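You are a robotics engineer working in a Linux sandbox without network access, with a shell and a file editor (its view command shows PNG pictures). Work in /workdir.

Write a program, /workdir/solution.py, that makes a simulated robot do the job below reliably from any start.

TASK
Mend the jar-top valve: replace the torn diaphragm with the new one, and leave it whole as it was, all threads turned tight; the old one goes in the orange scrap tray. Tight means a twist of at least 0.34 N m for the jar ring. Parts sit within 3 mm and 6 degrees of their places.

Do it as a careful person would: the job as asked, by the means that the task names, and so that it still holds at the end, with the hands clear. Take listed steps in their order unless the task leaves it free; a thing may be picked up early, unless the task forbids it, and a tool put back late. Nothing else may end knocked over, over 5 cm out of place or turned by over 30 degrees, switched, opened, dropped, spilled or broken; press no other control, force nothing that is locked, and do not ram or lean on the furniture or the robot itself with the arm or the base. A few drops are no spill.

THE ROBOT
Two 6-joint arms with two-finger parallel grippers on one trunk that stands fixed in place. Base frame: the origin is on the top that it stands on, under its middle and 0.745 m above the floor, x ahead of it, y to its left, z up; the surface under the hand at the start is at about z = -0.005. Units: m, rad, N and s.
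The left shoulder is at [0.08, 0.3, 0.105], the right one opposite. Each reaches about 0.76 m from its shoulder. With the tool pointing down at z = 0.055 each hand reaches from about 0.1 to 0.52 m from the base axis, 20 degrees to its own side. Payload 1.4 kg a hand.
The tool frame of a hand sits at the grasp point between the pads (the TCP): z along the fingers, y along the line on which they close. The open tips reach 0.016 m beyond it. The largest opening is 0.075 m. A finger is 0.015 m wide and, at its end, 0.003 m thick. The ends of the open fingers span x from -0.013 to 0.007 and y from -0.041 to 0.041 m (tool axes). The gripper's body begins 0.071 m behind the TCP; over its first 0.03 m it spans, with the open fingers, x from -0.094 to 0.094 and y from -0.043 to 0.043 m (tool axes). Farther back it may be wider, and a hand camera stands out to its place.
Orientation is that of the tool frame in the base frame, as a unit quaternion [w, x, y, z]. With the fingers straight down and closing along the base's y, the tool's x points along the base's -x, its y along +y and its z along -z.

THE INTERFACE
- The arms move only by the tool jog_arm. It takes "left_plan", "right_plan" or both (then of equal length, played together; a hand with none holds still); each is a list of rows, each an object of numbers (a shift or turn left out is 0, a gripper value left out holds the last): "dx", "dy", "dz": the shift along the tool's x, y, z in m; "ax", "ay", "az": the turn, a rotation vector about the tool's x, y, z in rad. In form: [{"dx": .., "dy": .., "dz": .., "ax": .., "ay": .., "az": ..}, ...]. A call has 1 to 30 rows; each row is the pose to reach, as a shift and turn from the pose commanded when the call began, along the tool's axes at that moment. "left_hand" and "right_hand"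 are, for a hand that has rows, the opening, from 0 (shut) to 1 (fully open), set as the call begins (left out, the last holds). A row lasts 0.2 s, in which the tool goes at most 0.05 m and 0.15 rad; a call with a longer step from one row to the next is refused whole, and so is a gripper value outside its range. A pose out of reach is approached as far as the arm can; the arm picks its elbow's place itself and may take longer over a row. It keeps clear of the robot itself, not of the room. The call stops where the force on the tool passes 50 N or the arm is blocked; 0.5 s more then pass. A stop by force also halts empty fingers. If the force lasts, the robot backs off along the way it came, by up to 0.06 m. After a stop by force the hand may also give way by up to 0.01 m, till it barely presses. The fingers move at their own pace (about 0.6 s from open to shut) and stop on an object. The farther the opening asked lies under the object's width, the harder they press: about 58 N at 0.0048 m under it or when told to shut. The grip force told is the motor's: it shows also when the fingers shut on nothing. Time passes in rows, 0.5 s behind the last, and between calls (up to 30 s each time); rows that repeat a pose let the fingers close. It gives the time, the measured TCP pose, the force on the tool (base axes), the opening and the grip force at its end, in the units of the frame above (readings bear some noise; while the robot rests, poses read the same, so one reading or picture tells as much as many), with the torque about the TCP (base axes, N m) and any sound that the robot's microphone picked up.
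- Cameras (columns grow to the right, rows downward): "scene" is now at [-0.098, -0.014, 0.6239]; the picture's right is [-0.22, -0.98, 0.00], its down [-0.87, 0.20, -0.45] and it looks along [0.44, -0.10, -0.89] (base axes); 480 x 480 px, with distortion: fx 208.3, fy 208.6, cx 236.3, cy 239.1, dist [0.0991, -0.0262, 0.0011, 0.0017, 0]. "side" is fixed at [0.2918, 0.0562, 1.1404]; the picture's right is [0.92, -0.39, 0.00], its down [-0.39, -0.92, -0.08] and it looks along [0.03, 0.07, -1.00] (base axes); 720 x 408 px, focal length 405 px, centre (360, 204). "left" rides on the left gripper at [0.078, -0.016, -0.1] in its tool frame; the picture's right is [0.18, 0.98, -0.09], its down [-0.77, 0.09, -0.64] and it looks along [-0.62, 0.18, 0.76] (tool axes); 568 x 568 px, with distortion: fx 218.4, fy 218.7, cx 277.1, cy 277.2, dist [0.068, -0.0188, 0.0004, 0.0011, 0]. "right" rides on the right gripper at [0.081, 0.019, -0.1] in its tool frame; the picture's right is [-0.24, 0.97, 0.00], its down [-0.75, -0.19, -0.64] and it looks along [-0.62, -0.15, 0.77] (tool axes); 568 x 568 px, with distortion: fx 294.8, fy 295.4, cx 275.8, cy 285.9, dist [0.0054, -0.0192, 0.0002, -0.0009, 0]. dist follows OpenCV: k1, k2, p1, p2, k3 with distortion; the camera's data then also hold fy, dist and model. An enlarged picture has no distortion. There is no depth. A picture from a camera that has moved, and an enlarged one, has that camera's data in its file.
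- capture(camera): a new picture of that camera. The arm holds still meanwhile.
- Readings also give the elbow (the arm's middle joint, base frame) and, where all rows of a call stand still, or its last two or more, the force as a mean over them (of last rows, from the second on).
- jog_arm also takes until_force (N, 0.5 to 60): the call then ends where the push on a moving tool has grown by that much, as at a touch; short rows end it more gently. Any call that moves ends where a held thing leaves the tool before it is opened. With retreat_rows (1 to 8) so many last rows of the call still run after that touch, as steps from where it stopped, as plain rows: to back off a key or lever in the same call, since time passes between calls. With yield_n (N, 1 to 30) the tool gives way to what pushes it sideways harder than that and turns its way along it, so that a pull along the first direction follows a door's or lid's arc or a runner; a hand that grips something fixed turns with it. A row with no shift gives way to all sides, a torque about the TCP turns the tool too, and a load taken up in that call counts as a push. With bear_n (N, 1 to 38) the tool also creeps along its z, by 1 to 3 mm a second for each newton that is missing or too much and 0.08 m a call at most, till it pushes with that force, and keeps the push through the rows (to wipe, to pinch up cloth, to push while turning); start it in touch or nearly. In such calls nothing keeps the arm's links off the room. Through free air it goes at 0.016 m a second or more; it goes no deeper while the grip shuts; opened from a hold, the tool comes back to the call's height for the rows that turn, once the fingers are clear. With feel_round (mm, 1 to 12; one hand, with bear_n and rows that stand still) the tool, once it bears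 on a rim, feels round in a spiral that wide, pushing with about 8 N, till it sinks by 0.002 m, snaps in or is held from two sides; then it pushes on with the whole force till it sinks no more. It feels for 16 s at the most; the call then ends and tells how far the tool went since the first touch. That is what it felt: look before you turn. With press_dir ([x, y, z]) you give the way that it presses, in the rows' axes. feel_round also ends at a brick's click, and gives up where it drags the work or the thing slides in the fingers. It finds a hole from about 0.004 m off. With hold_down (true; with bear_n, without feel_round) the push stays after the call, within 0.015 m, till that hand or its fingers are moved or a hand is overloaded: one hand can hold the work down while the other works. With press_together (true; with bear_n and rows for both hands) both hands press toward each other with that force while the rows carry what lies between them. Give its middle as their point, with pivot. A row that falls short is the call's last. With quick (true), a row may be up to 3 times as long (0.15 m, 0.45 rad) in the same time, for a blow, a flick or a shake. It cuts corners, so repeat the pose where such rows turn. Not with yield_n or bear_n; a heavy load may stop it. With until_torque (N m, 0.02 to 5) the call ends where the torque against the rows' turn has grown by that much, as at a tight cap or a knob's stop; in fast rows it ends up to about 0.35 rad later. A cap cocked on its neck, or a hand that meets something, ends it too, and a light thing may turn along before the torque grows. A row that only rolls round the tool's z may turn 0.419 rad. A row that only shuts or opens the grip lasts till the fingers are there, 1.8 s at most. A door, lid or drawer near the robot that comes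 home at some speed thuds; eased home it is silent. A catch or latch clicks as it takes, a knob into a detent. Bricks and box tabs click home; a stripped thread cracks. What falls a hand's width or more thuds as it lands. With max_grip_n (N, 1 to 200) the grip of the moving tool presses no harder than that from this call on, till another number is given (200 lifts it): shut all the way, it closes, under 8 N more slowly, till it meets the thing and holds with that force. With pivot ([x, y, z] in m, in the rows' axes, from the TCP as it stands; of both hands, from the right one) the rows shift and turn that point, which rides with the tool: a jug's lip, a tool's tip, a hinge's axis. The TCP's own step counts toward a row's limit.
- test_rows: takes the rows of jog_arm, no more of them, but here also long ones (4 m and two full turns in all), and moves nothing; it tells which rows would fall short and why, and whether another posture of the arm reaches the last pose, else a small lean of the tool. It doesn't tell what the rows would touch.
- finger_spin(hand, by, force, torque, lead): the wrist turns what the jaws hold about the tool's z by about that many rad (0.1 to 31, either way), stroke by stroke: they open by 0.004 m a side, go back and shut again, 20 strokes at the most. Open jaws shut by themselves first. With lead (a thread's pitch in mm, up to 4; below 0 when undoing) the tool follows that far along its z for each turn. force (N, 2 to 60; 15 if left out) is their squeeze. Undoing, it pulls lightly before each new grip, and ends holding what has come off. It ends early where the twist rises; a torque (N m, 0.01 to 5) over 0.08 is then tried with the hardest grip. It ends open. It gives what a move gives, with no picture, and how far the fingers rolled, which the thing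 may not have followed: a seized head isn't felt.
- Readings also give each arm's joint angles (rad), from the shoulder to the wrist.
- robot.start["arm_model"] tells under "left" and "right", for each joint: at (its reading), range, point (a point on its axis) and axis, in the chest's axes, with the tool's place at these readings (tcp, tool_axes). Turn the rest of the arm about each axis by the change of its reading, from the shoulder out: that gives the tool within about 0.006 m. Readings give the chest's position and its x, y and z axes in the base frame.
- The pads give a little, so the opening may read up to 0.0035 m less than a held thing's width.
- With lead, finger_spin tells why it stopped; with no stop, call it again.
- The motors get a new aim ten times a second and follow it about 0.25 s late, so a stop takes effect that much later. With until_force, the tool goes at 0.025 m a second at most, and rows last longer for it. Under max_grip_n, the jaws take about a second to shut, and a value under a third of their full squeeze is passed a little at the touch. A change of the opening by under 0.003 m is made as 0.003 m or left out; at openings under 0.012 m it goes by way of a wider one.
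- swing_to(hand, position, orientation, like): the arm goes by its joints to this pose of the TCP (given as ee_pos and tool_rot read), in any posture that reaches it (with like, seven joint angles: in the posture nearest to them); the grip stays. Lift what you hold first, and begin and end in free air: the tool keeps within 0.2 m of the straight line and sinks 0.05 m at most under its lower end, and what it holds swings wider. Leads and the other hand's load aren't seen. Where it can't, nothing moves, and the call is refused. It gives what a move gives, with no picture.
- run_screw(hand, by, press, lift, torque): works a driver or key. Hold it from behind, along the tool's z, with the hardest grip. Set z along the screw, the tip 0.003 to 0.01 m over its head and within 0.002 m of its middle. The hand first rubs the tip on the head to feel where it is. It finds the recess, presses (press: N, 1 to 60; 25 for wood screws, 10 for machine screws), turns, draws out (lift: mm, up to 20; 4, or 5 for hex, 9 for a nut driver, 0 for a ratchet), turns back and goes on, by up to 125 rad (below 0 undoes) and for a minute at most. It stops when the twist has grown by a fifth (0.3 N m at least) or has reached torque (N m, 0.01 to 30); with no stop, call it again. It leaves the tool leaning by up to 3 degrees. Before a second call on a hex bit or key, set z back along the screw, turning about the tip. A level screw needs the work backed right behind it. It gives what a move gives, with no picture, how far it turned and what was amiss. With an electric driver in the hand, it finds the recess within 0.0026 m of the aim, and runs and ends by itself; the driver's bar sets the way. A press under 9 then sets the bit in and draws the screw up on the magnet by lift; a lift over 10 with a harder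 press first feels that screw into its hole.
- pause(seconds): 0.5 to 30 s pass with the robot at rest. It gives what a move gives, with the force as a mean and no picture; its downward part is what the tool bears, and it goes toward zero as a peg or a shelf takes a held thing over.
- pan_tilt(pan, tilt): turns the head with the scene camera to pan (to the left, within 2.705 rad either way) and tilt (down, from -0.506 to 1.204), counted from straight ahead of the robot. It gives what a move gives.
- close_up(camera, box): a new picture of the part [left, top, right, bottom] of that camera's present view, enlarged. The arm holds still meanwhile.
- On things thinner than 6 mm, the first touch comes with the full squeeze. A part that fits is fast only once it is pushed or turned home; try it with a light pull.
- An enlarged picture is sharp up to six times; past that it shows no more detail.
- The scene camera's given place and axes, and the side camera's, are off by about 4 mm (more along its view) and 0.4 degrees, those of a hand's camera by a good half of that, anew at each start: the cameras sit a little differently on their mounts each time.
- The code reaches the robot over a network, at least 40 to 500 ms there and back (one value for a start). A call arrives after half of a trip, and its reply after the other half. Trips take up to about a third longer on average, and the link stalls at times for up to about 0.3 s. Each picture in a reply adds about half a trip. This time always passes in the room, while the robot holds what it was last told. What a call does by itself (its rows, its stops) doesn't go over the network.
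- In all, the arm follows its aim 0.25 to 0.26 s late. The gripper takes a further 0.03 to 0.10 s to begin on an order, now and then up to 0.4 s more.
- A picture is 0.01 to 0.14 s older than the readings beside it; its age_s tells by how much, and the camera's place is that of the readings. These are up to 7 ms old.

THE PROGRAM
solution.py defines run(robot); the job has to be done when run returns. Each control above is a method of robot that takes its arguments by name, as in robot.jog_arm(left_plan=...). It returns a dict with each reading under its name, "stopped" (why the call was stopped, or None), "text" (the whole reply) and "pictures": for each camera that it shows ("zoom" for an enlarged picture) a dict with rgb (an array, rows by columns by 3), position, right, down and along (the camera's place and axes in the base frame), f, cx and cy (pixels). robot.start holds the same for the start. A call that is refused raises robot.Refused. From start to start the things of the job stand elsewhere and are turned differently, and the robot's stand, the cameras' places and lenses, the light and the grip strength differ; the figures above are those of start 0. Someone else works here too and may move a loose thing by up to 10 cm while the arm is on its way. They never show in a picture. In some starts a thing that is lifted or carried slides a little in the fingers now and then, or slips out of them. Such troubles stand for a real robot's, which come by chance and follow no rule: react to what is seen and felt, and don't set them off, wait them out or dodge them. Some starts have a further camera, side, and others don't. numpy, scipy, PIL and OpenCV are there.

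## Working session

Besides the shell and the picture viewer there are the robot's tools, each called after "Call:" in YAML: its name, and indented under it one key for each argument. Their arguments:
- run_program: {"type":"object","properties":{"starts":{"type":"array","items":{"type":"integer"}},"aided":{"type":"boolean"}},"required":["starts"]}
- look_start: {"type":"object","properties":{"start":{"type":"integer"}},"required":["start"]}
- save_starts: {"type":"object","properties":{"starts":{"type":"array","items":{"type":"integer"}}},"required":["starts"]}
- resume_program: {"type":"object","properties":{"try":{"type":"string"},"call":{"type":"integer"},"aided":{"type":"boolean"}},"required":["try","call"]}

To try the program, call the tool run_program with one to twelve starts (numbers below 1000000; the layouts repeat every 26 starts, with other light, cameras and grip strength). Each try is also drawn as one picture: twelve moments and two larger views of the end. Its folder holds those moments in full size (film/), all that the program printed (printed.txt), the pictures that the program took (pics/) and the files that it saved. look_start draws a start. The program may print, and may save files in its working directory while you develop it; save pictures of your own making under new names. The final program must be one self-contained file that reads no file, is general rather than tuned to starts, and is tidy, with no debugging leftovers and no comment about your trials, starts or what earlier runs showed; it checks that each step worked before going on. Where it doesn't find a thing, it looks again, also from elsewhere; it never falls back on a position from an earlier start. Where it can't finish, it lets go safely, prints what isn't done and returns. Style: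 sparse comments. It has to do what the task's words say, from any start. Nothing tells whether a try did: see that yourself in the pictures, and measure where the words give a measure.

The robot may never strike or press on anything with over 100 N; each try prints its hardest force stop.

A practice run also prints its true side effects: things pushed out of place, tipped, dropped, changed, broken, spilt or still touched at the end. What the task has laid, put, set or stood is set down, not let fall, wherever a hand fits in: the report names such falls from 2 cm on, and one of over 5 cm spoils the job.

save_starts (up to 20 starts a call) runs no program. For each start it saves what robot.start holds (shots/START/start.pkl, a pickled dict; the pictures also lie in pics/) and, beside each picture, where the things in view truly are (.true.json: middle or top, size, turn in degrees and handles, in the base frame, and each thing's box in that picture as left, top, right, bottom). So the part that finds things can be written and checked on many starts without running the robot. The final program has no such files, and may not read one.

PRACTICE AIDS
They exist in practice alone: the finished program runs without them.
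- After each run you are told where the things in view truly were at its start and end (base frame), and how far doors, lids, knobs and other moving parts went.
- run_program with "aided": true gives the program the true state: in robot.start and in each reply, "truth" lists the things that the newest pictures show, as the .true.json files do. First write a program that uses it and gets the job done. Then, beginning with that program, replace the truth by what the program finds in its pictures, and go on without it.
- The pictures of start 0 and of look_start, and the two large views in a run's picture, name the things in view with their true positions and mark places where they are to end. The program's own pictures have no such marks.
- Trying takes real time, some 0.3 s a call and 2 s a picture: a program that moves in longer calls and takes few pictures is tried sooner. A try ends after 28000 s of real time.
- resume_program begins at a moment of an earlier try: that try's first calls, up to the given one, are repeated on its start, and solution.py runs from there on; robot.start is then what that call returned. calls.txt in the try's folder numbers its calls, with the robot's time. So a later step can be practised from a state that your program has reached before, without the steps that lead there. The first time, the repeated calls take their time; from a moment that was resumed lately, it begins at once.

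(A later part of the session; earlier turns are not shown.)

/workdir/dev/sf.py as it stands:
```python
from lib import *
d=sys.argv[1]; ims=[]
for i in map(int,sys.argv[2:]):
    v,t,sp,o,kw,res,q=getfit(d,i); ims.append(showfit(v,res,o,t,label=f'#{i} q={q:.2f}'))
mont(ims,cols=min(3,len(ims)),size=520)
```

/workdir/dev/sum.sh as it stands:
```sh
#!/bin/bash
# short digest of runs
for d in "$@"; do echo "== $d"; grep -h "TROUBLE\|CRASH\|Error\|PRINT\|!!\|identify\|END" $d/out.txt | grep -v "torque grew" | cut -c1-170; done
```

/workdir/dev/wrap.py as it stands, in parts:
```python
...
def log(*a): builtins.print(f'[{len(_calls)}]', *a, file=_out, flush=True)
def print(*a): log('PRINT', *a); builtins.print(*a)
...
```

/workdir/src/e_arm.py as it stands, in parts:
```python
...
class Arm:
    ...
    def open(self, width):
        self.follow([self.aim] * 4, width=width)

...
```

```bash
cd /workdir; dev/sum.sh runs/019_*; sed -n '/screw_on/,$p' runs/019_start3/out.txt | grep -v see_valve | cut -c1-150 | tail -22; for s in 0 2 4; do echo; sed -n '/screw_on/,$p' runs/019_start$s/out.txt | grep "see_loose\|!!" | sed 's/.*ring q/q/; s/ d \[.*low/ low/; s/(left.*//' | cut -c1-90; done
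```

```text
== runs/019_start0
[8] < identify new diaphragm [  86.4 -139.1    4.5] lean 1 q=0.67 
[403] END time 601.0 cpu 37
== runs/019_start2
[8] < identify new diaphragm [ 599.4 -224.2    7.1] lean 0 q=0.61 
[517] !! jog_arm stopped in row 7 (left hand): the held thing left the tool; the commanded pose is now the measured one None 
[535] TROUBLE in screw_on the valve's plate is not where it should be
[714] !! jog_arm stopped in row 12 (left hand): the held thing left the tool; the commanded pose is now the measured one None 
[732] !! jog_arm stopped in row 3 (left hand): the held thing left the tool; the commanded pose is now the measured one None 
[757] TROUBLE in screw_on the valve's plate is not where it should be
[930] !! jog_arm stopped in row 10 (left hand): the held thing left the tool; the commanded pose is now the measured one None 
[962] END time 1794.7 cpu 59
== runs/019_start3
[8] < identify new diaphragm [191.1 179.6   6.5] lean 1 q=0.65 
[408] END time 606.4 cpu 37
== runs/019_start4
[8] < identify new diaphragm [ 333.5 -269.1    7.9] lean 1 q=0.60 
[293] TROUBLE in insert the spring does not sit right
[487] END time 862.5 cpu 43
[384] < follow l at [258.5 151.   67.8] h -89 lean 1 err [0.1 1.5 5.3] [-0.4  0.6  0.1] F [ 0.3 -0.7  0.2] Mz -0.02 w 75.0 
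[385] < follow l at [257.7 149.8  65.9] h 12 lean 1 err [-0.3  0.2 -0.7] [ 0.2  0.2 -0.2] F [ 2.1 -1.4  0.4] Mz -0.05 w 75.0 
[386] < follow l at [257.  149.3  66.1] h 12 lean 1 err [-1.  -0.3 -0.5] [0.2 0.3 0.2] F [ 0.2 -2.1  0.2] Mz -0.08 w 56.3 
[388] < follow l at [258.2 150.6  65.8] h -91 lean 0 err [0.1 0.9 4.1] [-0.2  0.2  0.4] F [ 2.8 -1.9  5. ] Mz 0.09 w 56.3 
[389] < follow l at [258.2 151.1  65.9] h -91 lean 0 err [0.1 1.4 4.2] [-0.3  0.3  0.5] F [ 0.6 -0.6  0.7] Mz -0.03 w 75.0 
[391]   fit#136 see_loose ring q=0.42 d [-0.2  0.1 -0.9] dt 0.2 rel [ 0.  -0.2 58.6] low [ 0.4  0.3 50.4] lean 0.2 ERR [ 0.  -0.2 -0.4] tilt 0
[392] < follow l at [258.2 151.1  65.9] h -91 lean 0 err [0.1 1.4 4.2] [-0.3  0.3  0.5] F [0.8 0.  0.5] Mz -0.01 w 75.0 
[393] < follow l at [258.6 150.3  65.6] h 12 lean 1 err [ 0.6  0.5 -0.2] [ 0.1  0.  -0.2] F [ 4.6 -1.7  1.1] Mz -0.03 w 75.0 
[394] < follow l at [258.4 149.7  65.6] h 12 lean 1 err [ 0.4 -0.1 -0.2] [-0.   0.1 -0.1] F [-0.6 -0.4 -0.1] Mz 0.01 w 56.0 
[395] !! jog_arm stopped in row 30 (left hand): the torque grew by the amount asked; the commanded pose is now the measured one None 
[395] < follow l at [257.4 149.5  65.3] h -47 lean 1 err [0. 0. 0.] [0. 0. 0.] F [ 0.4 -0.4  0. ] Mz 0.0 w 56.0 
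[396] < follow l at [257.6 149.5  65.2] h -47 lean 1 err [-0.5 -0.1  1.4] [-0.5  0.1  1.2] F [-1.6  0.6 -0.1] Mz 0.31 w 56.0 
[397] < follow l at [257.5 149.5  65.2] h -47 lean 0 err [-0.5 -0.1  1.4] [-0.4 -0.   2.6] F [-0.8  2.8 -0.6] Mz 0.41 w 56.0 
[398] < follow l at [257.4 149.5  65.2] h -48 lean 0 err [-0.6 -0.1  1.4] [-0.4  0.   3.8] F [-0.4  2.9 -0.1] Mz 0.63 w 56.0 
[399] < follow l at [257.4 149.5  65.2] h -48 lean 0 err [-0.6 -0.1  1.4] [-0.3 -0.   5.1] F [ 0.1  2.1 -0.6] Mz 0.75 w 56.0 
[400] < follow l at [257.3 149.7  65.3] h -47 lean 0 err [-0.7  0.1 -0.5] [-0.2 -0.1  0.8] F [-1.4  2.1  0.6] Mz 0.23 w 56.0 
[401] < follow l at [257.8 149.9  65. ] h -48 lean 0 err [-0.2  0.3 -0.8] [-0.2  0.   0.2] F [-0.9  2.4 -0.1] Mz 0.06 w 75.0 
[403]   fit#138 see_loose ring q=0.40 d [-0.4 -0.2 -1.1] dt 0.2 rel [ 0.4 -0.2 57.6] low [ 0.4  0.6 49.4] lean 0.1 ERR [ 0.4 -0.2 -1.4] tilt 0
[404] < follow l at [257.1 149.1  93.6] h -49 lean 1 err [-0.9 -0.5 -2.1] [ 0.   0.4 -0.6] F [ 0.   0.5 -1.2] Mz -0.01 w 75.0 
[406]   fit#140 see_loose ring q=0.41 d [ 1.7  0.2 -1. ] dt 0.3 rel [ 0.4 -0.2 57.7] low [ 0.4  0.5 49.5] lean 0.1 ERR [ 0.4 -0.2 -1.3] tilt 0
[408] < follow l at [239.9 373.4 153.6] h 22 lean 0 err [ 4.9 -0.5  3.6] [ 0.1 -0.3 -0.8] F [0.5 0.6 0.3] Mz -0.01 w 75.0 
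[408] END time 606.4 cpu 37

q=0.42 low [ 0.4  0.6 54.6] lean 0.4 ERR [ 0.6 -0.3 -0.9] tilt 0
q=0.37 low [ 0.6  0.6 53.7] lean 0.5 ERR [ 0.6 -0.5 -0.8] tilt 0
q=0.43 low [ 0.5  0.6 52.8] lean 0.6 ERR [ 0.7 -0.4 -1.6] tilt 0
q=0.42 low [ 0.1  0.4 52.2] lean 0.4 ERR [ 0.5 -0.  -1.2] tilt 0
q=0.36 low [ 0.5  0.6 51.2] lean 0.5 ERR [ 0.7 -0.4 -1.1] tilt 0
q=0.39 low [ 0.4  0.5 50.4] lean 0.4 ERR [ 0.6 -0.2 -0.9] tilt 0
q=0.36 low [ 0.5  0.6 49.6] lean 0.4 ERR [ 0.7 -0.5 -1.7] tilt 0
[390] !! jog_arm stopped in row 11 
q=0.44 low [-0.3  0.9 49.3] lean 0.1 ERR [ 1.   0.1 -0.9] tilt 0
q=0.42 low [-0.3  0.8 49.1] lean 0.2 ERR [ 0.9  0.2 -1.1] tilt 0

q=0.40 low [ 0.3  0.2 55.5] lean 0.4 ERR [ 0.1 -0.  -0.6] tilt 0
q=0.45 low [ 0.5  0.4 54.7] lean 0.5 ERR [ 0.3 -0.  -0.4] tilt 0
q=0.41 low [ 0.4  0.4 54. ] lean 0.3 ERR [ 0.2  0.1 -0.1] tilt 0
q=0.42 low [ 0.5  0.4 53.1] lean 0.4 ERR [ 0.3 -0.1  0.1] tilt 0
q=0.42 low [ 0.5  0.4 52.2] lean 0.3 ERR [ 0.3 -0.1  0.3] tilt 0
q=0.43 low [ 0.5  0.4 51.3] lean 0.5 ERR [ 0.2  0.  -0.6] tilt 0
q=0.41 low [ 0.4  0.4 50.6] lean 0.4 ERR [ 0.2  0.  -0.3] tilt 0
q=0.46 low [ 0.5  0.3 49.7] lean 0.4 ERR [ 0.1 -0.1 -0.2] tilt 0
[517] !! jog_arm stopped in row 7 
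q=0.47 low [-0.6  1.4 49.3] lean 0.1 ERR [ 1.1  0.9 -0.6] tilt 0
q=0.42 low [ 0.4  0.1 49.5] lean 0.2 ERR [-0.1 -0.1 -0.3] tilt 0
q=0.44 low [ 0.4  0.2 55.7] lean 0.5 ERR [-0.   0.  -0.4] tilt 0
q=0.43 low [ 0.4  0.2 55. ] lean 0.4 ERR [-0.1  0.  -0.1] tilt 0
q=0.46 low [ 0.5  0.4 54. ] lean 0.4 ERR [ 0. -0. -0.] tilt 0
q=0.41 low [ 0.5  0.5 53.2] lean 0.5 ERR [0.1 0.1 0.2] tilt 0
q=0.46 low [ 0.5  0.4 52.3] lean 0.5 ERR [-0.  -0.   0.3] tilt 0
q=0.43 low [ 0.4  0.4 51.5] lean 0.4 ERR [-0.   0.1 -0.4] tilt 0
q=0.46 low [ 0.5  0.5 50.6] lean 0.6 ERR [ 0.1  0.1 -0.3] tilt 0
q=0.44 low [ 0.5  0.5 49.7] lean 0.5 ERR [ 0.1  0.1 -0.1] tilt 0
[714] !! jog_arm stopped in row 12 
q=0.36 low [-3.9  0.6 49.4] lean 0.4 ERR [ 0.1  4.1 -0.5] tilt 0
[732] !! jog_arm stopped in row 3 
q=0.49 low [-0.2  3.  49.2] lean 0.1 ERR [ 2.4  0.8 -0.6] tilt 0
q=0.47 low [ 0.3  2.  49.2] lean 0.1 ERR [ 1.6  0.2 -0.6] tilt 0
[851] !! jog_arm stopped in row 10 
q=0.45 low [ 0.4  0.3 55.8] lean 0.5 ERR [ 0.1  0.1 -0.4] tilt 0
q=0.42 low [ 0.4  0.3 55. ] lean 0.5 ERR [ 0.   0.2 -0.1] tilt 0
q=0.44 low [ 0.5  0.5 54.1] lean 0.5 ERR [0.2 0.1 0. ] tilt 0
q=0.43 low [ 0.5  0.4 53.1] lean 0.5 ERR [0.  0.1 0.1] tilt 0
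q=0.47 low [ 0.5  0.4 52.3] lean 0.5 ERR [0.1 0.  0.3] tilt 0
q=0.43 low [ 0.4  0.4 51.5] lean 0.5 ERR [ 0.1  0.2 -0.5] tilt 0
q=0.48 low [ 0.5  0.5 50.6] lean 0.5 ERR [ 0.1  0.1 -0.3] tilt 0
q=0.43 low [ 0.4  0.4 49.8] lean 0.4 ERR [ 0.1  0.2 -0.1] tilt 0
[930] !! jog_arm stopped in row 10 
q=0.39 low [-3.8  0.7 49.2] lean 0.7 ERR [ 0.2  4.1 -0.6] tilt 0
[949] !! jog_arm stopped in row 4 
q=0.42 low [ 0.1  0.8 49.3] lean 0.4 ERR [ 0.6 -0.  -0.5] tilt 0
q=0.44 low [-0.2  0.7 49.3] lean 0.3 ERR [ 0.6  0.1 -0.5] tilt 0

q=0.43 low [ 0.3  0.2 55.3] lean 0.2 ERR [ 0.1 -0.3  0.1] tilt 0
q=0.41 low [ 0.4  0.2 54.5] lean 0.2 ERR [ 0.  -0.4 -0.7] tilt 0
q=0.48 low [ 0.5  0.3 53.7] lean 0.2 ERR [ 0.1 -0.5 -0.6] tilt 0
q=0.42 low [ 0.4  0.2 52.8] lean 0.1 ERR [ 0.1 -0.3 -0.4] tilt 0
q=0.46 low [ 0.5  0.2 52. ] lean 0.2 ERR [ 0.1 -0.4 -0.4] tilt 0
q=0.42 low [ 0.5  0.2 51.1] lean 0.0 ERR [ 0.  -0.4 -0.3] tilt 0
q=0.49 low [ 0.4  0.2 50.3] lean 0.2 ERR [ 0.  -0.3 -0.2] tilt 0
[475] !! jog_arm stopped in row 3 
q=0.42 low [ 0.2  0.7 49.4] lean 0.2 ERR [ 0.6 -0.2 -1.1] tilt 0
q=0.42 low [ 0.2  0.6 49.4] lean 0.2 ERR [ 0.6 -0.2 -1.1] tilt 0
```

```bash
cd /workdir && awk -F'[][]' '($2>=515 && $2<=536) || ($2>=929 && $2<=957)' runs/019_start2/out.txt | cut -c1-150; awk -F'[][]' '$2>=286 && $2<=294' runs/019_start4/out.txt | cut -c1-170; for s in 0 2 3 4; do grep -c . runs/019_start$s/out.txt; grep "< calibrate" runs/019_start$s/out.txt; done
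```

```text
[515] < follow l at [295.7 148.8  66.2] h 25 lean 0 err [ 0.9 -0.3  0. ] [ 0.2 -0.1  0.1] F [-0.4 -0.1  0.3] Mz -0.01 w 55.1 
[517] !! jog_arm stopped in row 7 (left hand): the held thing left the tool; the commanded pose is now the measured one None 
[517] < follow l at [316.2 119.5  65.2] h -55 lean 8 err [0. 0. 0.] [0. 0. 0.] F [-0.7 -0.4 -0.1] Mz -0.02 w 0.0 
[518] < follow l at [312.4 124.2  65.4] h -57 lean 7 err [ 18.1 -24.3   1.2] [-5.4 -4.  -0.2] F [ 0.4 -4.2 -1.3] Mz 0.01 w 0.0 
[519] < follow l at [312.2 124.   65.5] h -58 lean 7 err [ 17.9 -24.4   1.3] [-5.2 -4.2 -0.1] F [ 2.7 -4.5  0.3] Mz 0.02 w 0.0 
[520] < follow l at [312.1 124.   65.5] h -60 lean 6 err [ 17.9 -24.4   1.3] [-5.3 -4.  -0.2] F [ 2.8 -3.7  0.1] Mz 0.01 w 0.0 
[521] < follow l at [311.9 124.   65.5] h -61 lean 7 err [ 17.7 -24.4   1.2] [-5.5 -4.1 -0.3] F [ 1.  -3.8 -1.3] Mz -0.01 w 0.0 
[522] < follow l at [311.9 124.1  65.4] h -63 lean 6 err [ 17.6 -24.3   1.2] [-5.4 -3.8 -0.1] F [ 0.4 -3.2 -1.9] Mz 0.04 w 0.0 
[523] < follow l at [311.7 124.   65.4] h -64 lean 6 err [ 17.4 -24.4   1.2] [-5.5 -3.8 -0.1] F [ 3.  -4.7  0.2] Mz 0.05 w 0.0 
[524] < follow l at [311.6 123.9  65.4] h -65 lean 6 err [ 17.4 -24.5   1.1] [-5.4 -3.8  0.1] F [ 2.3 -4.9 -0.5] Mz 0.03 w 0.0 
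[525] < follow l at [311.5 123.9  65.5] h -67 lean 7 err [ 17.3 -24.5   1.3] [-5.6 -3.9 -0.1] F [ 2.2 -6.3 -0.4] Mz 0.01 w 0.0 
[526] < follow l at [311.5 123.8  65.5] h -68 lean 7 err [ 17.3 -24.6   1.3] [-5.7 -3.7 -0.1] F [ 1.5 -5.5 -0.8] Mz 0.03 w 0.0 
[527] < follow l at [311.4 123.3  65.4] h -70 lean 6 err [ 17.2 -25.1   1.2] [-5.6 -3.4 -0. ] F [ 1.8 -6.1 -0.2] Mz 0.04 w 0.0 
[528] < follow l at [311.2 123.2  65.4] h -71 lean 6 err [ 17.  -25.2   1.2] [-5.5 -3.6 -0.1] F [ 0.8 -4.3 -0.7] Mz 0.02 w 0.0 
[529] < follow l at [311.1 123.2  65.4] h -73 lean 6 err [ 17.  -25.2   1.2] [-5.6 -3.5 -0.2] F [ 2.9 -6.1  0.9] Mz 0.03 w 0.0 
[530] < follow l at [310.9 123.1  65.6] h -74 lean 7 err [ 16.8 -25.3   1.4] [-5.5 -3.7 -0.4] F [ 3.5 -4.6 -1.4] Mz 0.01 w 0.0 
[531] < follow l at [310.6 123.2  65.7] h -76 lean 6 err [ 16.5 -25.2   1.5] [-5.6 -3.4 -0.4] F [ 3.3 -6.5  0.3] Mz 0.02 w 0.0 
[532] < follow l at [310.4 123.1  65.7] h -77 lean 6 err [ 16.3 -25.3   1.5] [-5.5 -3.4 -0.2] F [ 3.3 -5.6  0.2] Mz 0.02 w 0.0 
[533] < follow l at [310.3 122.9  65.6] h -79 lean 6 err [ 16.2 -25.4   1.4] [-5.5 -3.4 -0.3] F [ 2.6 -5.7  0.2] Mz 0.02 w 0.0 
[534] < follow l at [327.  125.1  71. ] h -78 lean 9 err [ 33.  -23.3   6.8] [-5.3 -7.7 -0.2] F [ 4.4 -2.8  0.7] Mz 0.13 w 74.6 
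[535]   fit#180 see_valve fix q=0.20 d [ 0.8  0.  -0.4] dt 0.0
[535] TROUBLE in screw_on the valve's plate is not where it should be
[535] > recover jar ring
[536] < follow l at [326.8 125.1  71. ] h -78 lean 9 err [ 32.8 -23.2   6.8] [-5.3 -7.7 -0.2] F [ 4.6 -3.8 -0.2] Mz 0.07 w 74.6 
[930] !! jog_arm stopped in row 10 (left hand): the held thing left the tool; the commanded pose is now the measured one None 
[930] < follow l at [299.1 112.5  64.1] h -79 lean 9 err [0. 0. 0.] [0. 0. 0.] F [ 0.6 -0.5 -0.2] Mz 0.02 w 0.0 
[931] < follow l at [298.9 119.   64.2] h -80 lean 7 err [  4.  -27.6   1.5] [-6.7 -0.3 -0. ] F [-2.6 -7.4  0.5] Mz 0.08 w 0.0 
[932] < follow l at [298.6 118.9  64.2] h -82 lean 7 err [  3.7 -27.7   1.5] [-6.7 -0.2 -0.1] F [-1.  -5.7  0.1] Mz 0.03 w 0.0 
[933] < follow l at [298.4 119.   64.3] h -83 lean 7 err [  3.6 -27.6   1.6] [-6.8 -0.2 -0.7] F [-0.9 -7.7  0.8] Mz 0.04 w 0.0 
[934] < follow l at [298.3 119.   64.4] h -85 lean 7 err [  3.6 -27.6   1.7] [-6.6 -0.3 -0.3] F [ 0.7 -7.4  2.1] Mz 0.06 w 0.0 
[935] < follow l at [298.1 119.   64.4] h -86 lean 7 err [  3.4 -27.5   1.7] [-6.5 -0.6 -0.4] F [ 0.4 -6.8  1.8] Mz 0.02 w 0.0 
[936] < follow l at [297.9 119.   64.5] h -88 lean 7 err [  3.3 -27.5   1.8] [-6.8 -0.6 -1. ] F [-1.8 -5.8  0. ] Mz 0.04 w 0.0 
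[937] < follow l at [297.8 119.   64.5] h -89 lean 7 err [  3.3 -27.5   1.8] [-6.5 -0.4 -0.6] F [-2.1 -6.4 -0.6] Mz 0.04 w 0.0 
[938] < follow l at [297.5 118.6  64.3] h -90 lean 7 err [  3.1 -27.8   1.6] [-6.4 -0.5 -0.5] F [-0.8 -6.1 -0.4] Mz 0.04 w 0.0 
[939] < follow l at [297.3 118.7  64.3] h -92 lean 7 err [  2.9 -27.6   1.6] [-6.3 -0.8 -0.8] F [ 0.  -7.4  1.6] Mz 0.03 w 0.0 
[940] < follow l at [297.3 118.7  64.3] h -93 lean 7 err [  2.9 -27.6   1.6] [-6.3 -0.6 -0.5] F [-0.9 -6.4  0.6] Mz -0.01 w 0.0 
[941] < follow l at [318.9 119.   68.7] h -93 lean 9 err [ 24.5 -27.4   6. ] [-6.3 -5.7 -0.8] F [ 3.5 -4.5  1.1] Mz 0.09 w 74.2 
[942]   fit#257 see_valve fix q=0.44 d [-0.9  0.   0.4] dt 0.0
[943]   fit#258 see_loose ring q=0.39 d [-0.8  4.  -0.1] dt 0.9 rel [ 0.2  4.1 56.4] low [-3.8  0.7 49.2] lean 0.7 ERR [ 0.2  4.1 -0.6] tilt 0
[944] < follow l at [318.8 119.1  68.7] h -93 lean 9 err [ 24.4 -27.3   6. ] [-6.3 -5.7 -0.8] F [ 2.2 -4.9 -0.8] Mz 0.12 w 74.2 
[945] < follow l at [295.  157.3  65.5] h 10 lean 1 err [-0.6  6.   0.8] [ 1.7 -0.1 -0.1] F [ 1.4 -1.3 -0.3] Mz -0.07 w 74.6 
[946] < follow l at [294.9 153.2  65.5] h 11 lean 0 err [-0.7  1.9  0.8] [0.6 0.1 0.3] F [-0.5 -0.4  0.7] Mz 0.05 w 74.6 
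[947] < follow l at [295.1 151.   65.9] h 11 lean 0 err [-0.5 -0.3  1.3] [0.4 0.2 0.2] F [-1.1  1.5 -0.9] Mz -0.05 w 74.6 
[948] < follow l at [295.4 148.8  65.9] h 10 lean 1 err [-0.2 -2.5  1.2] [-0.2  0.3 -0. ] F [-0.8  1.1  0. ] Mz 0.06 w 55.1 
[949] !! jog_arm stopped in row 4 (left hand): the torque grew by the amount asked; the commanded pose is now the measured one None 
[949] < follow l at [295.3 148.5  65.9] h 10 lean 1 err [0. 0. 0.] [0. 0. 0.] F [ 0.2 -0.1  1.1] Mz 0.03 w 55.1 
[950] < follow l at [295.6 148.9  65.7] h 10 lean 1 err [-0.1 -2.4  3. ] [-0.3  0.   1.3] F [ 1.2 -1.7  3.4] Mz 0.17 w 55.1 
[951] < follow l at [295.6 148.9  65.7] h 10 lean 1 err [-0.2 -2.3  3. ] [-0.4  0.   2.5] F [ 0.2 -2.3  1.6] Mz 0.33 w 55.1 
[952] < follow l at [295.3 148.5  65.7] h 10 lean 1 err [-0.5 -2.6  3. ] [-0.3  0.2  3.7] F [-0.8 -0.6  2. ] Mz 0.61 w 55.1 
[953] < follow l at [295.4 148.6  65.7] h 10 lean 1 err [-0.5 -2.4  3. ] [-0.4  0.1  5.2] F [ 1.4 -2.1  1.8] Mz 0.76 w 55.1 
[954] < follow l at [295.6 148.9  65.8] h 10 lean 1 err [-0.1 -2.4  1.1] [-0.4  0.   0.8] F [ 1.8 -2.3  0.5] Mz 0.1 w 55.1 
[955] < follow l at [295.7 150.1  65.4] h 9 lean 1 err [ 0.  -1.2  0.8] [-0.3  0.  -0.3] F [0.  0.7 1.2] Mz 0.03 w 74.9 
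[956]   fit#259 see_valve fix q=0.69 d [ 1.5  0.3 -0.3] dt 0.6
[957]   fit#260 see_loose ring q=0.42 d [ 1.8 -3.6 -0.2] dt 0.6 rel [ 0.6 -0.  56.5] low [ 0.1  0.8 49.3] lean 0.4 ERR [ 0.6 -0.  -0.5] tilt 0
[286] < follow l at [320.8 160.8  82.3] h -30 lean 5 err [-0.4  0.3  8.4] [-0.2 -0.4  0.3] F [ 3.7 -2.2  6.3] Mz -0.06 w 19.2 
[287]   fit#87 see_valve fix q=0.71 d [-2.3  0.2  1. ] dt 0.2
[288]   fit#88 <genexpr> spring q=0.46 d [0.4 0.1 1.3] dt 0.7 rel [ 2.5 -0.  74.5] low [-0.3  2.3 60.5] lean 0.9 ERR [ 5.5 -2.  -5.5] tilt 19
[288]   fit#89 <genexpr> spring q=0.51 d [ 3.6 -1.7 -2.9] dt 8.9 rel [ 5.7 -1.8 70.2] low [ 1.5  6.8 56.6] lean 9.2 ERR [ 8.7 -3.8 -9.8] tilt 19
[289] < follow l at [322.7 160.6  81.2] h -30 lean 5 err [1.5 0.1 4.3] [-0.4 -0.8  0.2] F [-1.7  0.5  0.7] Mz 0.0 w 19.2 
[290] < follow l at [322.1 160.3  78.7] h -30 lean 5 err [ 0.9 -0.2  1.8] [-0.2 -0.3  0.1] F [-0.4  0.3  0.3] Mz 0.0 w 32.2 
[291] < follow l at [320.7 160.7 103.6] h -30 lean 3 err [-0.5  0.2 -3.3] [0.3 0.6 0.2] F [-0.2  0.2 -0.7] Mz 0.01 w 32.2 
[292]   fit#90 see_valve fix q=0.71 d [ 1.8 -1.  -0.8] dt 0.1
[293]   fit#91 see_loose spring q=0.44 d [-1.2  1.5  1.1] dt 1.8 rel [-2.8  2.3 71.9] low [-2.2 -2.6 58.1] lean 1.6 ERR [ 1.2  0.3 -5.1] tilt 31
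[293] TROUBLE in insert the spring does not sit right
[293] > recover spring
[294] < follow l at [321.1 160.7 104.6] h -30 lean 4 err [-0.1  0.2 -2.2] [0.4 0.4 0.2] F [-1.1 -0.4 -0.6] Mz -0.05 w 44.2 
480
[20] < calibrate [ 0.3 -0.7 -0.2  0.2 -0.8 -1.4] [ 7.5 -1.1 -0.5] scale 0.9430 true 0.9485 (1.1s)
[156] < calibrate [ 0.5 -0.3 -0.2 -5.   1.2 -0.1] [-13.5  -4.4   4.6] scale 0.9430 true 0.9485 (1.0s)
1080
[19] < calibrate [ 1.6 -0.6  0.7 -1.7  1.9  0. ] [1.3 7.1 6.5] scale 0.9498 true 0.9395 (1.1s)
[171] < calibrate [-0.3 -0.3 -0.3 -2.2  1.2  0. ] [-13.1   8.5   3.6] scale 0.9498 true 0.9395 (1.0s)
486
[19] < calibrate [ 0.8 -0.2  0.3 -2.8  0.1 -1. ] [-4.7 10.8  4.2] scale 0.9673 true 0.9666 (1.2s)
[163] < calibrate [ 0.3 -0.4 -0.1  0.7  2.  -1.7] [-0.4 13.1 -1.7] scale 0.9673 true 0.9666 (1.0s)
582
[19] < calibrate [ 2.  -1.1 -0.4 -3.6  3.  -2.2] [-3.2  2.6  2.8] scale 1.0566 true 1.0479 (1.1s)
[180] < calibrate [ 0.4 -0.9 -0.1  2.2  2.2  0.6] [17.9  3.1  1. ] scale 1.0566 true 1.0479 (1.0s)
```

```bash
cd /workdir && awk -F'[][]' '$2>=258 && $2<=335' runs/019_start4/out.txt | grep "spring q" | cut -c1-170; python3 dev/sf.py runs/019_start4 86 89 91 92 93 95
```

```text
[260]   fit#75 see_loose spring q=0.71 d [ 2.3 -1.1 -2.7] dt 5.6 rel [-70.9 119.7   5.8] low [-112.2  -70.7   -4.6] lean 7.4 ERR [ 7.1  0.7 -4.2] tilt 0
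[268]   fit#76 <genexpr> spring q=0.59 d [1.9 0.6 0. ] dt 1.9 rel [-63.1 119.2  15.6] low [-111.8  -62.9    4.6] lean 4.8 ERR [ 6.9  0.2 -4.4] tilt 1
[268]   fit#77 <genexpr> spring q=0.56 d [1.7 0.9 0.5] dt 1.2 rel [-63.3 119.5  16.1] low [-112.2  -63.3    5.1] lean 6.0 ERR [ 6.7  0.5 -3.9] tilt 1
[275]   fit#79 <genexpr> spring q=0.54 d [ 0.4 -0.  -0.3] dt 1.0 rel [ 0.3 -0.1 95.7] low [-0.1  0.3 80.6] lean 1.1 ERR [ 5.3 -1.1 -5.3] tilt 6
[275]   fit#80 <genexpr> spring q=0.55 d [ 0.6 -0.1 -0.4] dt 1.1 rel [ 0.5 -0.1 95.6] low [-0.1  0.6 80.5] lean 1.3 ERR [ 5.5 -1.1 -5.4] tilt 6
[280]   fit#82 <genexpr> spring q=0.54 d [-0.1 -0.1 -0.3] dt 1.5 rel [-1.  -1.1 88.9] low [ 1.2 -0.8 74.1] lean 1.4 ERR [ 5.  -2.1 -4.1] tilt 5
[280]   fit#83 <genexpr> spring q=0.54 d [ 0.2 -0.1 -0.4] dt 1.4 rel [-0.7 -1.2 88.7] low [ 1.1 -0.5 74. ] lean 1.3 ERR [ 5.3 -2.2 -4.3] tilt 5
[285]   fit#85 <genexpr> spring q=0.52 d [-0.1 -0.1  0. ] dt 0.5 rel [ 0.8  0.5 88.4] low [-0.7  0.6 73.7] lean 0.7 ERR [ 4.8 -1.5 -5.6] tilt 4
[285]   fit#86 <genexpr> spring q=0.53 d [-0.1 -0.1  0. ] dt 0.8 rel [ 0.8  0.5 88.4] low [-0.7  0.5 73.7] lean 1.0 ERR [ 4.8 -1.5 -5.6] tilt 4
[288]   fit#88 <genexpr> spring q=0.46 d [0.4 0.1 1.3] dt 0.7 rel [ 2.5 -0.  74.5] low [-0.3  2.3 60.5] lean 0.9 ERR [ 5.5 -2.  -5.5] tilt 19
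[288]   fit#89 <genexpr> spring q=0.51 d [ 3.6 -1.7 -2.9] dt 8.9 rel [ 5.7 -1.8 70.2] low [ 1.5  6.8 56.6] lean 9.2 ERR [ 8.7 -3.8 -9.8] tilt 19
[293]   fit#91 see_loose spring q=0.44 d [-1.2  1.5  1.1] dt 1.8 rel [-2.8  2.3 71.9] low [-2.2 -2.6 58.1] lean 1.6 ERR [ 1.2  0.3 -5.1] tilt 31
[297]   fit#92 see_loose spring q=0.50 d [-0.9  1.1  1.7] dt 4.6 rel [-3.8  3.4 73.6] low [-2.6 -3.  59.7] lean 5.8 ERR [ 0.2  1.4 -3.4] tilt 31
[299]   fit#93 see_loose spring q=0.71 d [ 2.2 -0.3 -0.9] dt 15.2 rel [-1.5  3.1 72.7] low [-1.8  1.6 59.4] lean 20.5 ERR [ 2.5  1.1 -4.3] tilt 31
[301]   fit#94 see_loose spring q=0.61 d [ 1.2 -2.3  1.6] dt 10.2 rel [-0.3  0.8 74.3] low [ 1.2  4.1 61.7] lean 30.6 ERR [ 3.7 -1.2 -2.7] tilt 31
[305]   fit#95 see_loose spring q=0.51 d [1.5 0.4 0.7] dt 1.1 rel [ 1.2  1.2 74.9] low [ 1.   5.7 62.4] lean 31.6 ERR [ 5.2 -0.8 -2.1] tilt 31
[310]   fit#96 <genexpr> spring q=0.45 d [-1.6  1.1  1. ] dt 2.4 rel [-0.7  2.  90.9] low [-0.2  3.8 77.4] lean 30.4 ERR [-0.7  1.  -0.1] tilt 12
[310]   fit#97 <genexpr> spring q=0.44 d [-2.   1.2  1.3] dt 2.3 rel [-1.1  2.1 91.2] low [-0.3  3.4 77.7] lean 30.8 ERR [-1.1  1.1  0.2] tilt 12
[314]   fit#99 <genexpr> spring q=0.41 d [0.2 0.8 0.1] dt 2.2 rel [ 1.9 -0.3 93.7] low [-0.3  1.2 78.7] lean 2.6 ERR [-0.1  0.7  0.7] tilt 19
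[314]   fit#100 <genexpr> spring q=0.47 d [ 3.1 -0.8 -4.9] dt 9.6 rel [ 4.8 -1.9 88.7] low [ 0.7  2.7 74.1] lean 10.0 ERR [ 2.8 -0.9 -4.3] tilt 19
[318]   fit#102 <genexpr> spring q=0.50 d [ 0.1 -0.  -0.1] dt 0.6 rel [-0.5  1.  93.4] low [-1.2 -0.6 78.4] lean 0.7 ERR [ 2.5 -1.  -3.6] tilt 10
[318]   fit#103 <genexpr> spring q=0.54 d [ 1.3 -0.9 -1.3] dt 15.5 rel [ 0.7  0.1 92.2] low [-1.7 -1.9 77.7] lean 15.6 ERR [ 3.7 -1.9 -4.8] tilt 10
[321]   fit#105 <genexpr> spring q=0.62 d [-0.2  0.1  0.1] dt 1.9 rel [-0.2 -0.1 93.6] low [ 0.2 -0.3 78.6] lean 1.5 ERR [ 5.8 -2.1 -3.4] tilt 6
[321]   fit#106 <genexpr> spring q=0.60 d [ 0.4 -0.2 -0.3] dt 1.0 rel [ 0.4 -0.3 93.2] low [ 0.2  0.2 78.2] lean 0.7 ERR [ 6.4 -2.3 -3.8] tilt 6
[326]   fit#108 <genexpr> spring q=0.63 d [-0.1  0.   0.1] dt 0.5 rel [ 0.5 -1.3 88.7] low [ 1.1  0.2 74. ] lean 0.8 ERR [ 5.5 -2.3 -3.3] tilt 5
[326]   fit#109 <genexpr> spring q=0.63 d [-0. -0. -0.] dt 0.4 rel [ 0.6 -1.3 88.6] low [ 1.1  0.3 73.9] lean 0.7 ERR [ 5.6 -2.3 -3.4] tilt 5
[331]   fit#111 <genexpr> spring q=0.66 d [ 0.2 -0.  -0.1] dt 0.4 rel [ 0.7  0.6 88.4] low [-0.7  0.3 73.6] lean 0.5 ERR [ 5.7 -2.4 -3.6] tilt 5
[331]   fit#112 <genexpr> spring q=0.66 d [ 0.1  0.1 -0. ] dt 0.8 rel [ 0.6  0.6 88.5] low [-0.8  0.1 73.7] lean 0.7 ERR [ 5.6 -2.4 -3.5] tilt 5
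[334]   fit#114 <genexpr> spring q=0.58 d [-0.   0.   0.1] dt 4.0 rel [ 4.5 -1.8 69.3] low [ 1.4  3.5 55.7] lean 3.1 ERR [ 5.5 -1.8 -3.7] tilt 7
[334]   fit#115 <genexpr> spring q=0.58 d [-0.6  0.3  0.6] dt 3.7 rel [ 3.9 -1.5 69.8] low [ 1.2  3.  56.1] lean 2.8 ERR [ 4.9 -1.5 -3.2] tilt 7
```

View /tmp/a.png

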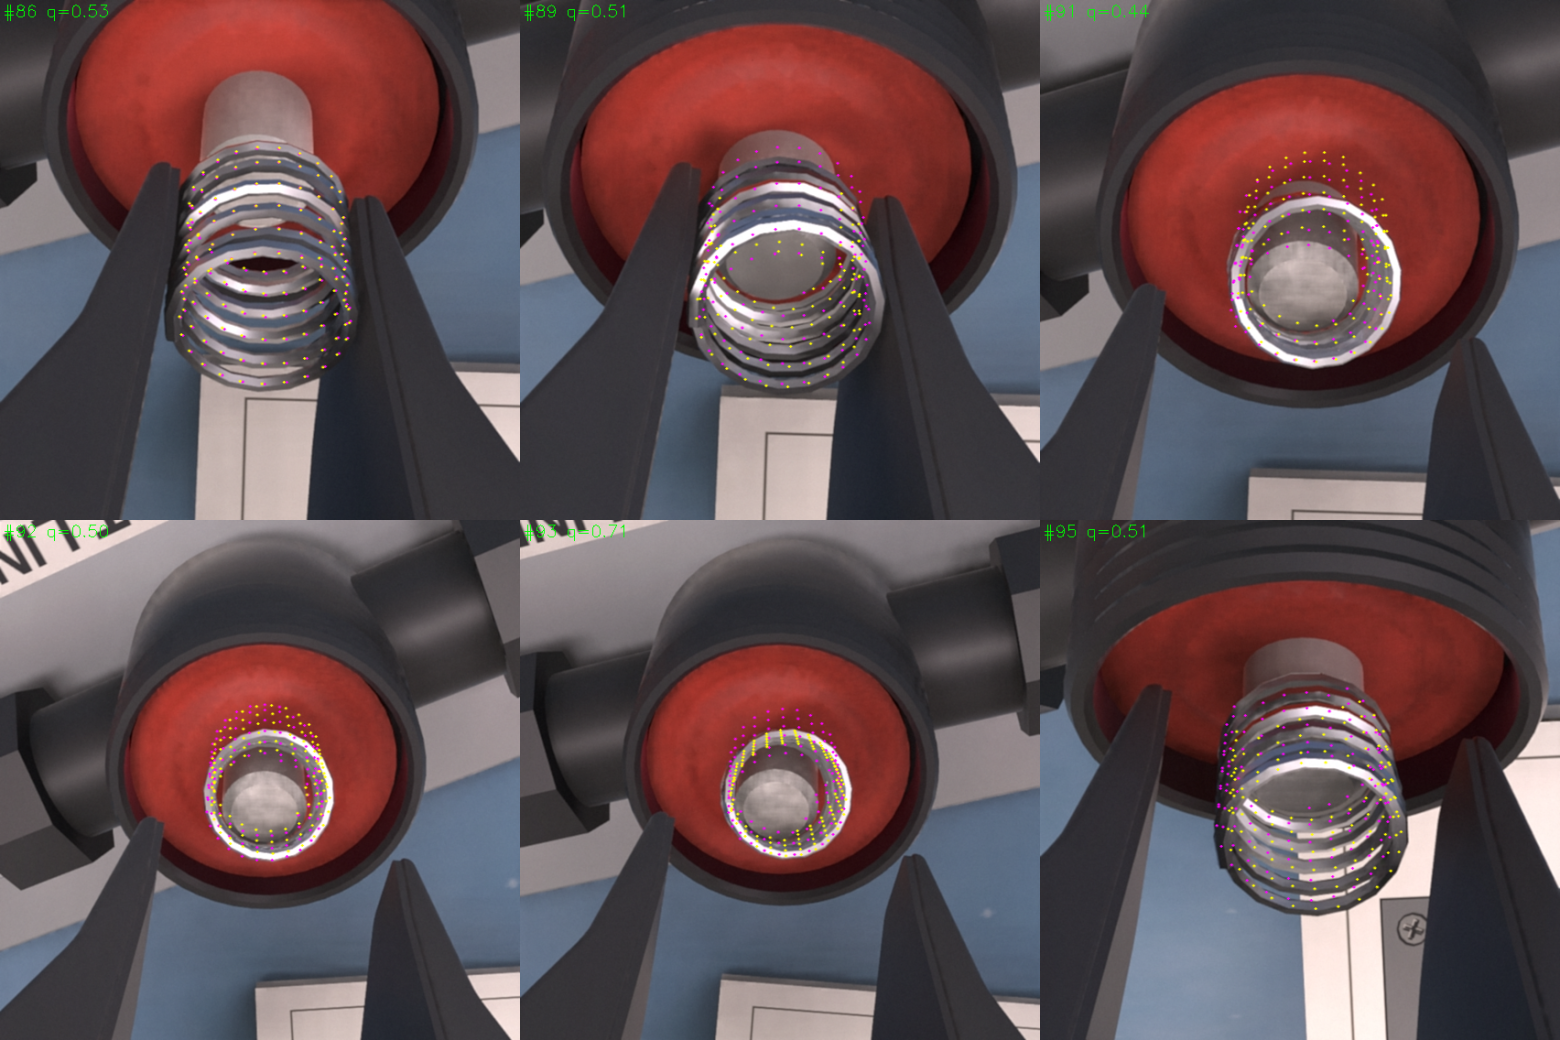

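```bash
cd /workdir && for s in 4 0 2 3; do echo; grep "spring q" runs/019_start$s/out.txt | head -12 | sed 's/ d \[.*lean/ lean/' | cut -c1-120; done; grep -h "valve spring" -o runs/019_start4/out.txt | head -1; python3 - <<'E'
import pickle
for s in (4,0,2,3):
    c,_=pickle.load(open(f'/workdir/runs/019_start{s}/log.pkl','rb'))
    print(s,{tuple(t['size']) for x in c for t in x[2].get('truth') or [] if 'spring' in t['name']})
E
```

```text
[130]   fit#26 <genexpr> spring q=0.45 lean 1.5 ERR [-0.7 -0.6  0.1] tilt 1
[130]   fit#27 <genexpr> spring q=0.45 lean 1.7 ERR [-0.9 -0.5  0.4] tilt 1
[132]   fit#28 <genexpr> spring q=0.52 lean 0.6 ERR [2.8 1.2 1.2] tilt 1
[132]   fit#29 <genexpr> spring q=0.52 lean 0.6 ERR [2.9 1.2 1.2] tilt 1
[142]   fit#30 see_loose spring q=0.70 lean 0.7 ERR [ 3.8  1.4 -0.5] tilt 0
[255]   fit#74 see_loose spring q=0.71 lean 1.9 ERR [ 4.8  1.8 -1.5] tilt 0
[260]   fit#75 see_loose spring q=0.71 lean 7.4 ERR [ 7.1  0.7 -4.2] tilt 0
[268]   fit#76 <genexpr> spring q=0.59 lean 4.8 ERR [ 6.9  0.2 -4.4] tilt 1
[268]   fit#77 <genexpr> spring q=0.56 lean 6.0 ERR [ 6.7  0.5 -3.9] tilt 1
[275]   fit#79 <genexpr> spring q=0.54 lean 1.1 ERR [ 5.3 -1.1 -5.3] tilt 6
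[275]   fit#80 <genexpr> spring q=0.55 lean 1.3 ERR [ 5.5 -1.1 -5.4] tilt 6
[280]   fit#82 <genexpr> spring q=0.54 lean 1.4 ERR [ 5.  -2.1 -4.1] tilt 5

[107]   fit#26 <genexpr> spring q=0.52 lean 0.8 ERR [-0.7 -0.2  0.1] tilt 0
[107]   fit#27 <genexpr> spring q=0.51 lean 1.3 ERR [-0.6 -0.3 -0. ] tilt 0
[109]   fit#28 <genexpr> spring q=0.45 lean 0.5 ERR [-2.9 -1.7  0.7] tilt 0
[109]   fit#29 <genexpr> spring q=0.46 lean 0.8 ERR [-2.7 -1.7  0.5] tilt 0
[118]   fit#30 see_loose spring q=0.70 lean 1.7 ERR [-2.2 -1.8  0.9] tilt 0
[224]   fit#69 see_loose spring q=0.73 lean 1.4 ERR [-2.8 -2.8  1.5] tilt 0
[229]   fit#70 see_loose spring q=0.57 lean 0.9 ERR [-2.7 -2.8  1.4] tilt 0
[233]   fit#71 <genexpr> spring q=0.46 lean 1.0 ERR [-1.9 -1.8  2.2] tilt 1
[233]   fit#72 <genexpr> spring q=0.45 lean 0.5 ERR [-2.1 -1.7  2.6] tilt 1
[237]   fit#74 <genexpr> spring q=0.44 lean 0.1 ERR [-0.5  0.6 -0.3] tilt 0
[237]   fit#75 <genexpr> spring q=0.44 lean 0.2 ERR [-0.6  0.5 -0.3] tilt 0
[240]   fit#77 <genexpr> spring q=0.46 lean 0.3 ERR [-0.2  0.2 -0.2] tilt 0

[125]   fit#26 <genexpr> spring q=0.41 lean 1.5 ERR [ 0.3 -0.1  0.5] tilt 0
[125]   fit#27 <genexpr> spring q=0.42 lean 1.4 ERR [ 0.8 -0.5 -0.6] tilt 0
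[127]   fit#28 <genexpr> spring q=0.40 lean 1.3 ERR [-0.6 -0.2 -1.9] tilt 1
[127]   fit#29 <genexpr> spring q=0.40 lean 0.3 ERR [-0.3 -0.7 -2.3] tilt 1
[137]   fit#30 see_loose spring q=0.63 lean 2.0 ERR [-1.6 -0.1  0. ] tilt 0
[276]   fit#76 see_loose spring q=0.70 lean 1.6 ERR [-0.3 -0.9  0.5] tilt 0
[281]   fit#77 see_loose spring q=0.53 lean 1.7 ERR [-1.6 -1.  -1.6] tilt 0
[286]   fit#78 <genexpr> spring q=0.42 lean 1.7 ERR [-1.2 -0.4 -0.5] tilt 0
[286]   fit#79 <genexpr> spring q=0.45 lean 5.9 ERR [ 1.5 -0.3 -4.5] tilt 0
[291]   fit#81 <genexpr> spring q=0.45 lean 0.6 ERR [ 4.2  1.6 -4.5] tilt 5
[291]   fit#82 <genexpr> spring q=0.46 lean 0.3 ERR [ 4.5  1.6 -4.9] tilt 5
[295]   fit#84 <genexpr> spring q=0.41 lean 0.8 ERR [ 4.8  1.8 -4.4] tilt 5

[115]   fit#26 <genexpr> spring q=0.50 lean 1.6 ERR [ 0.9  0.  -0.6] tilt 0
[115]   fit#27 <genexpr> spring q=0.47 lean 1.0 ERR [ 0.8 -0.1 -1. ] tilt 0
[117]   fit#28 <genexpr> spring q=0.45 lean 1.8 ERR [-5.1 -0.4  3.2] tilt 2
[117]   fit#29 <genexpr> spring q=0.45 lean 3.6 ERR [-4.6 -0.9  2.3] tilt 2
[126]   fit#30 see_loose spring q=0.67 lean 1.9 ERR [-2.6  0.4  2.4] tilt 0
[229]   fit#65 see_loose spring q=0.70 lean 1.4 ERR [-3.1 -0.1  2. ] tilt 0
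[233]   fit#66 see_loose spring q=0.59 lean 0.9 ERR [-2.9  0.6  2.2] tilt 0
[237]   fit#67 <genexpr> spring q=0.44 lean 3.5 ERR [-2.7  0.5  1.2] tilt 1
[237]   fit#68 <genexpr> spring q=0.47 lean 2.8 ERR [-2.4  0.5  1.4] tilt 1
[241]   fit#70 <genexpr> spring q=0.44 lean 0.9 ERR [-0.   0.4 -0.2] tilt 1
[241]   fit#71 <genexpr> spring q=0.44 lean 0.6 ERR [ 0.   0.3 -0.5] tilt 1
[247]   fit#73 <genexpr> spring q=0.49 lean 0.8 ERR [-0.3  0.1 -0. ] tilt 1
4 {(0.02, 0.019, 0.021)}
0 {(0.018, 0.017, 0.019)}
2 {(0.018, 0.017, 0.019)}
3 {(0.019, 0.018, 0.02)}
```

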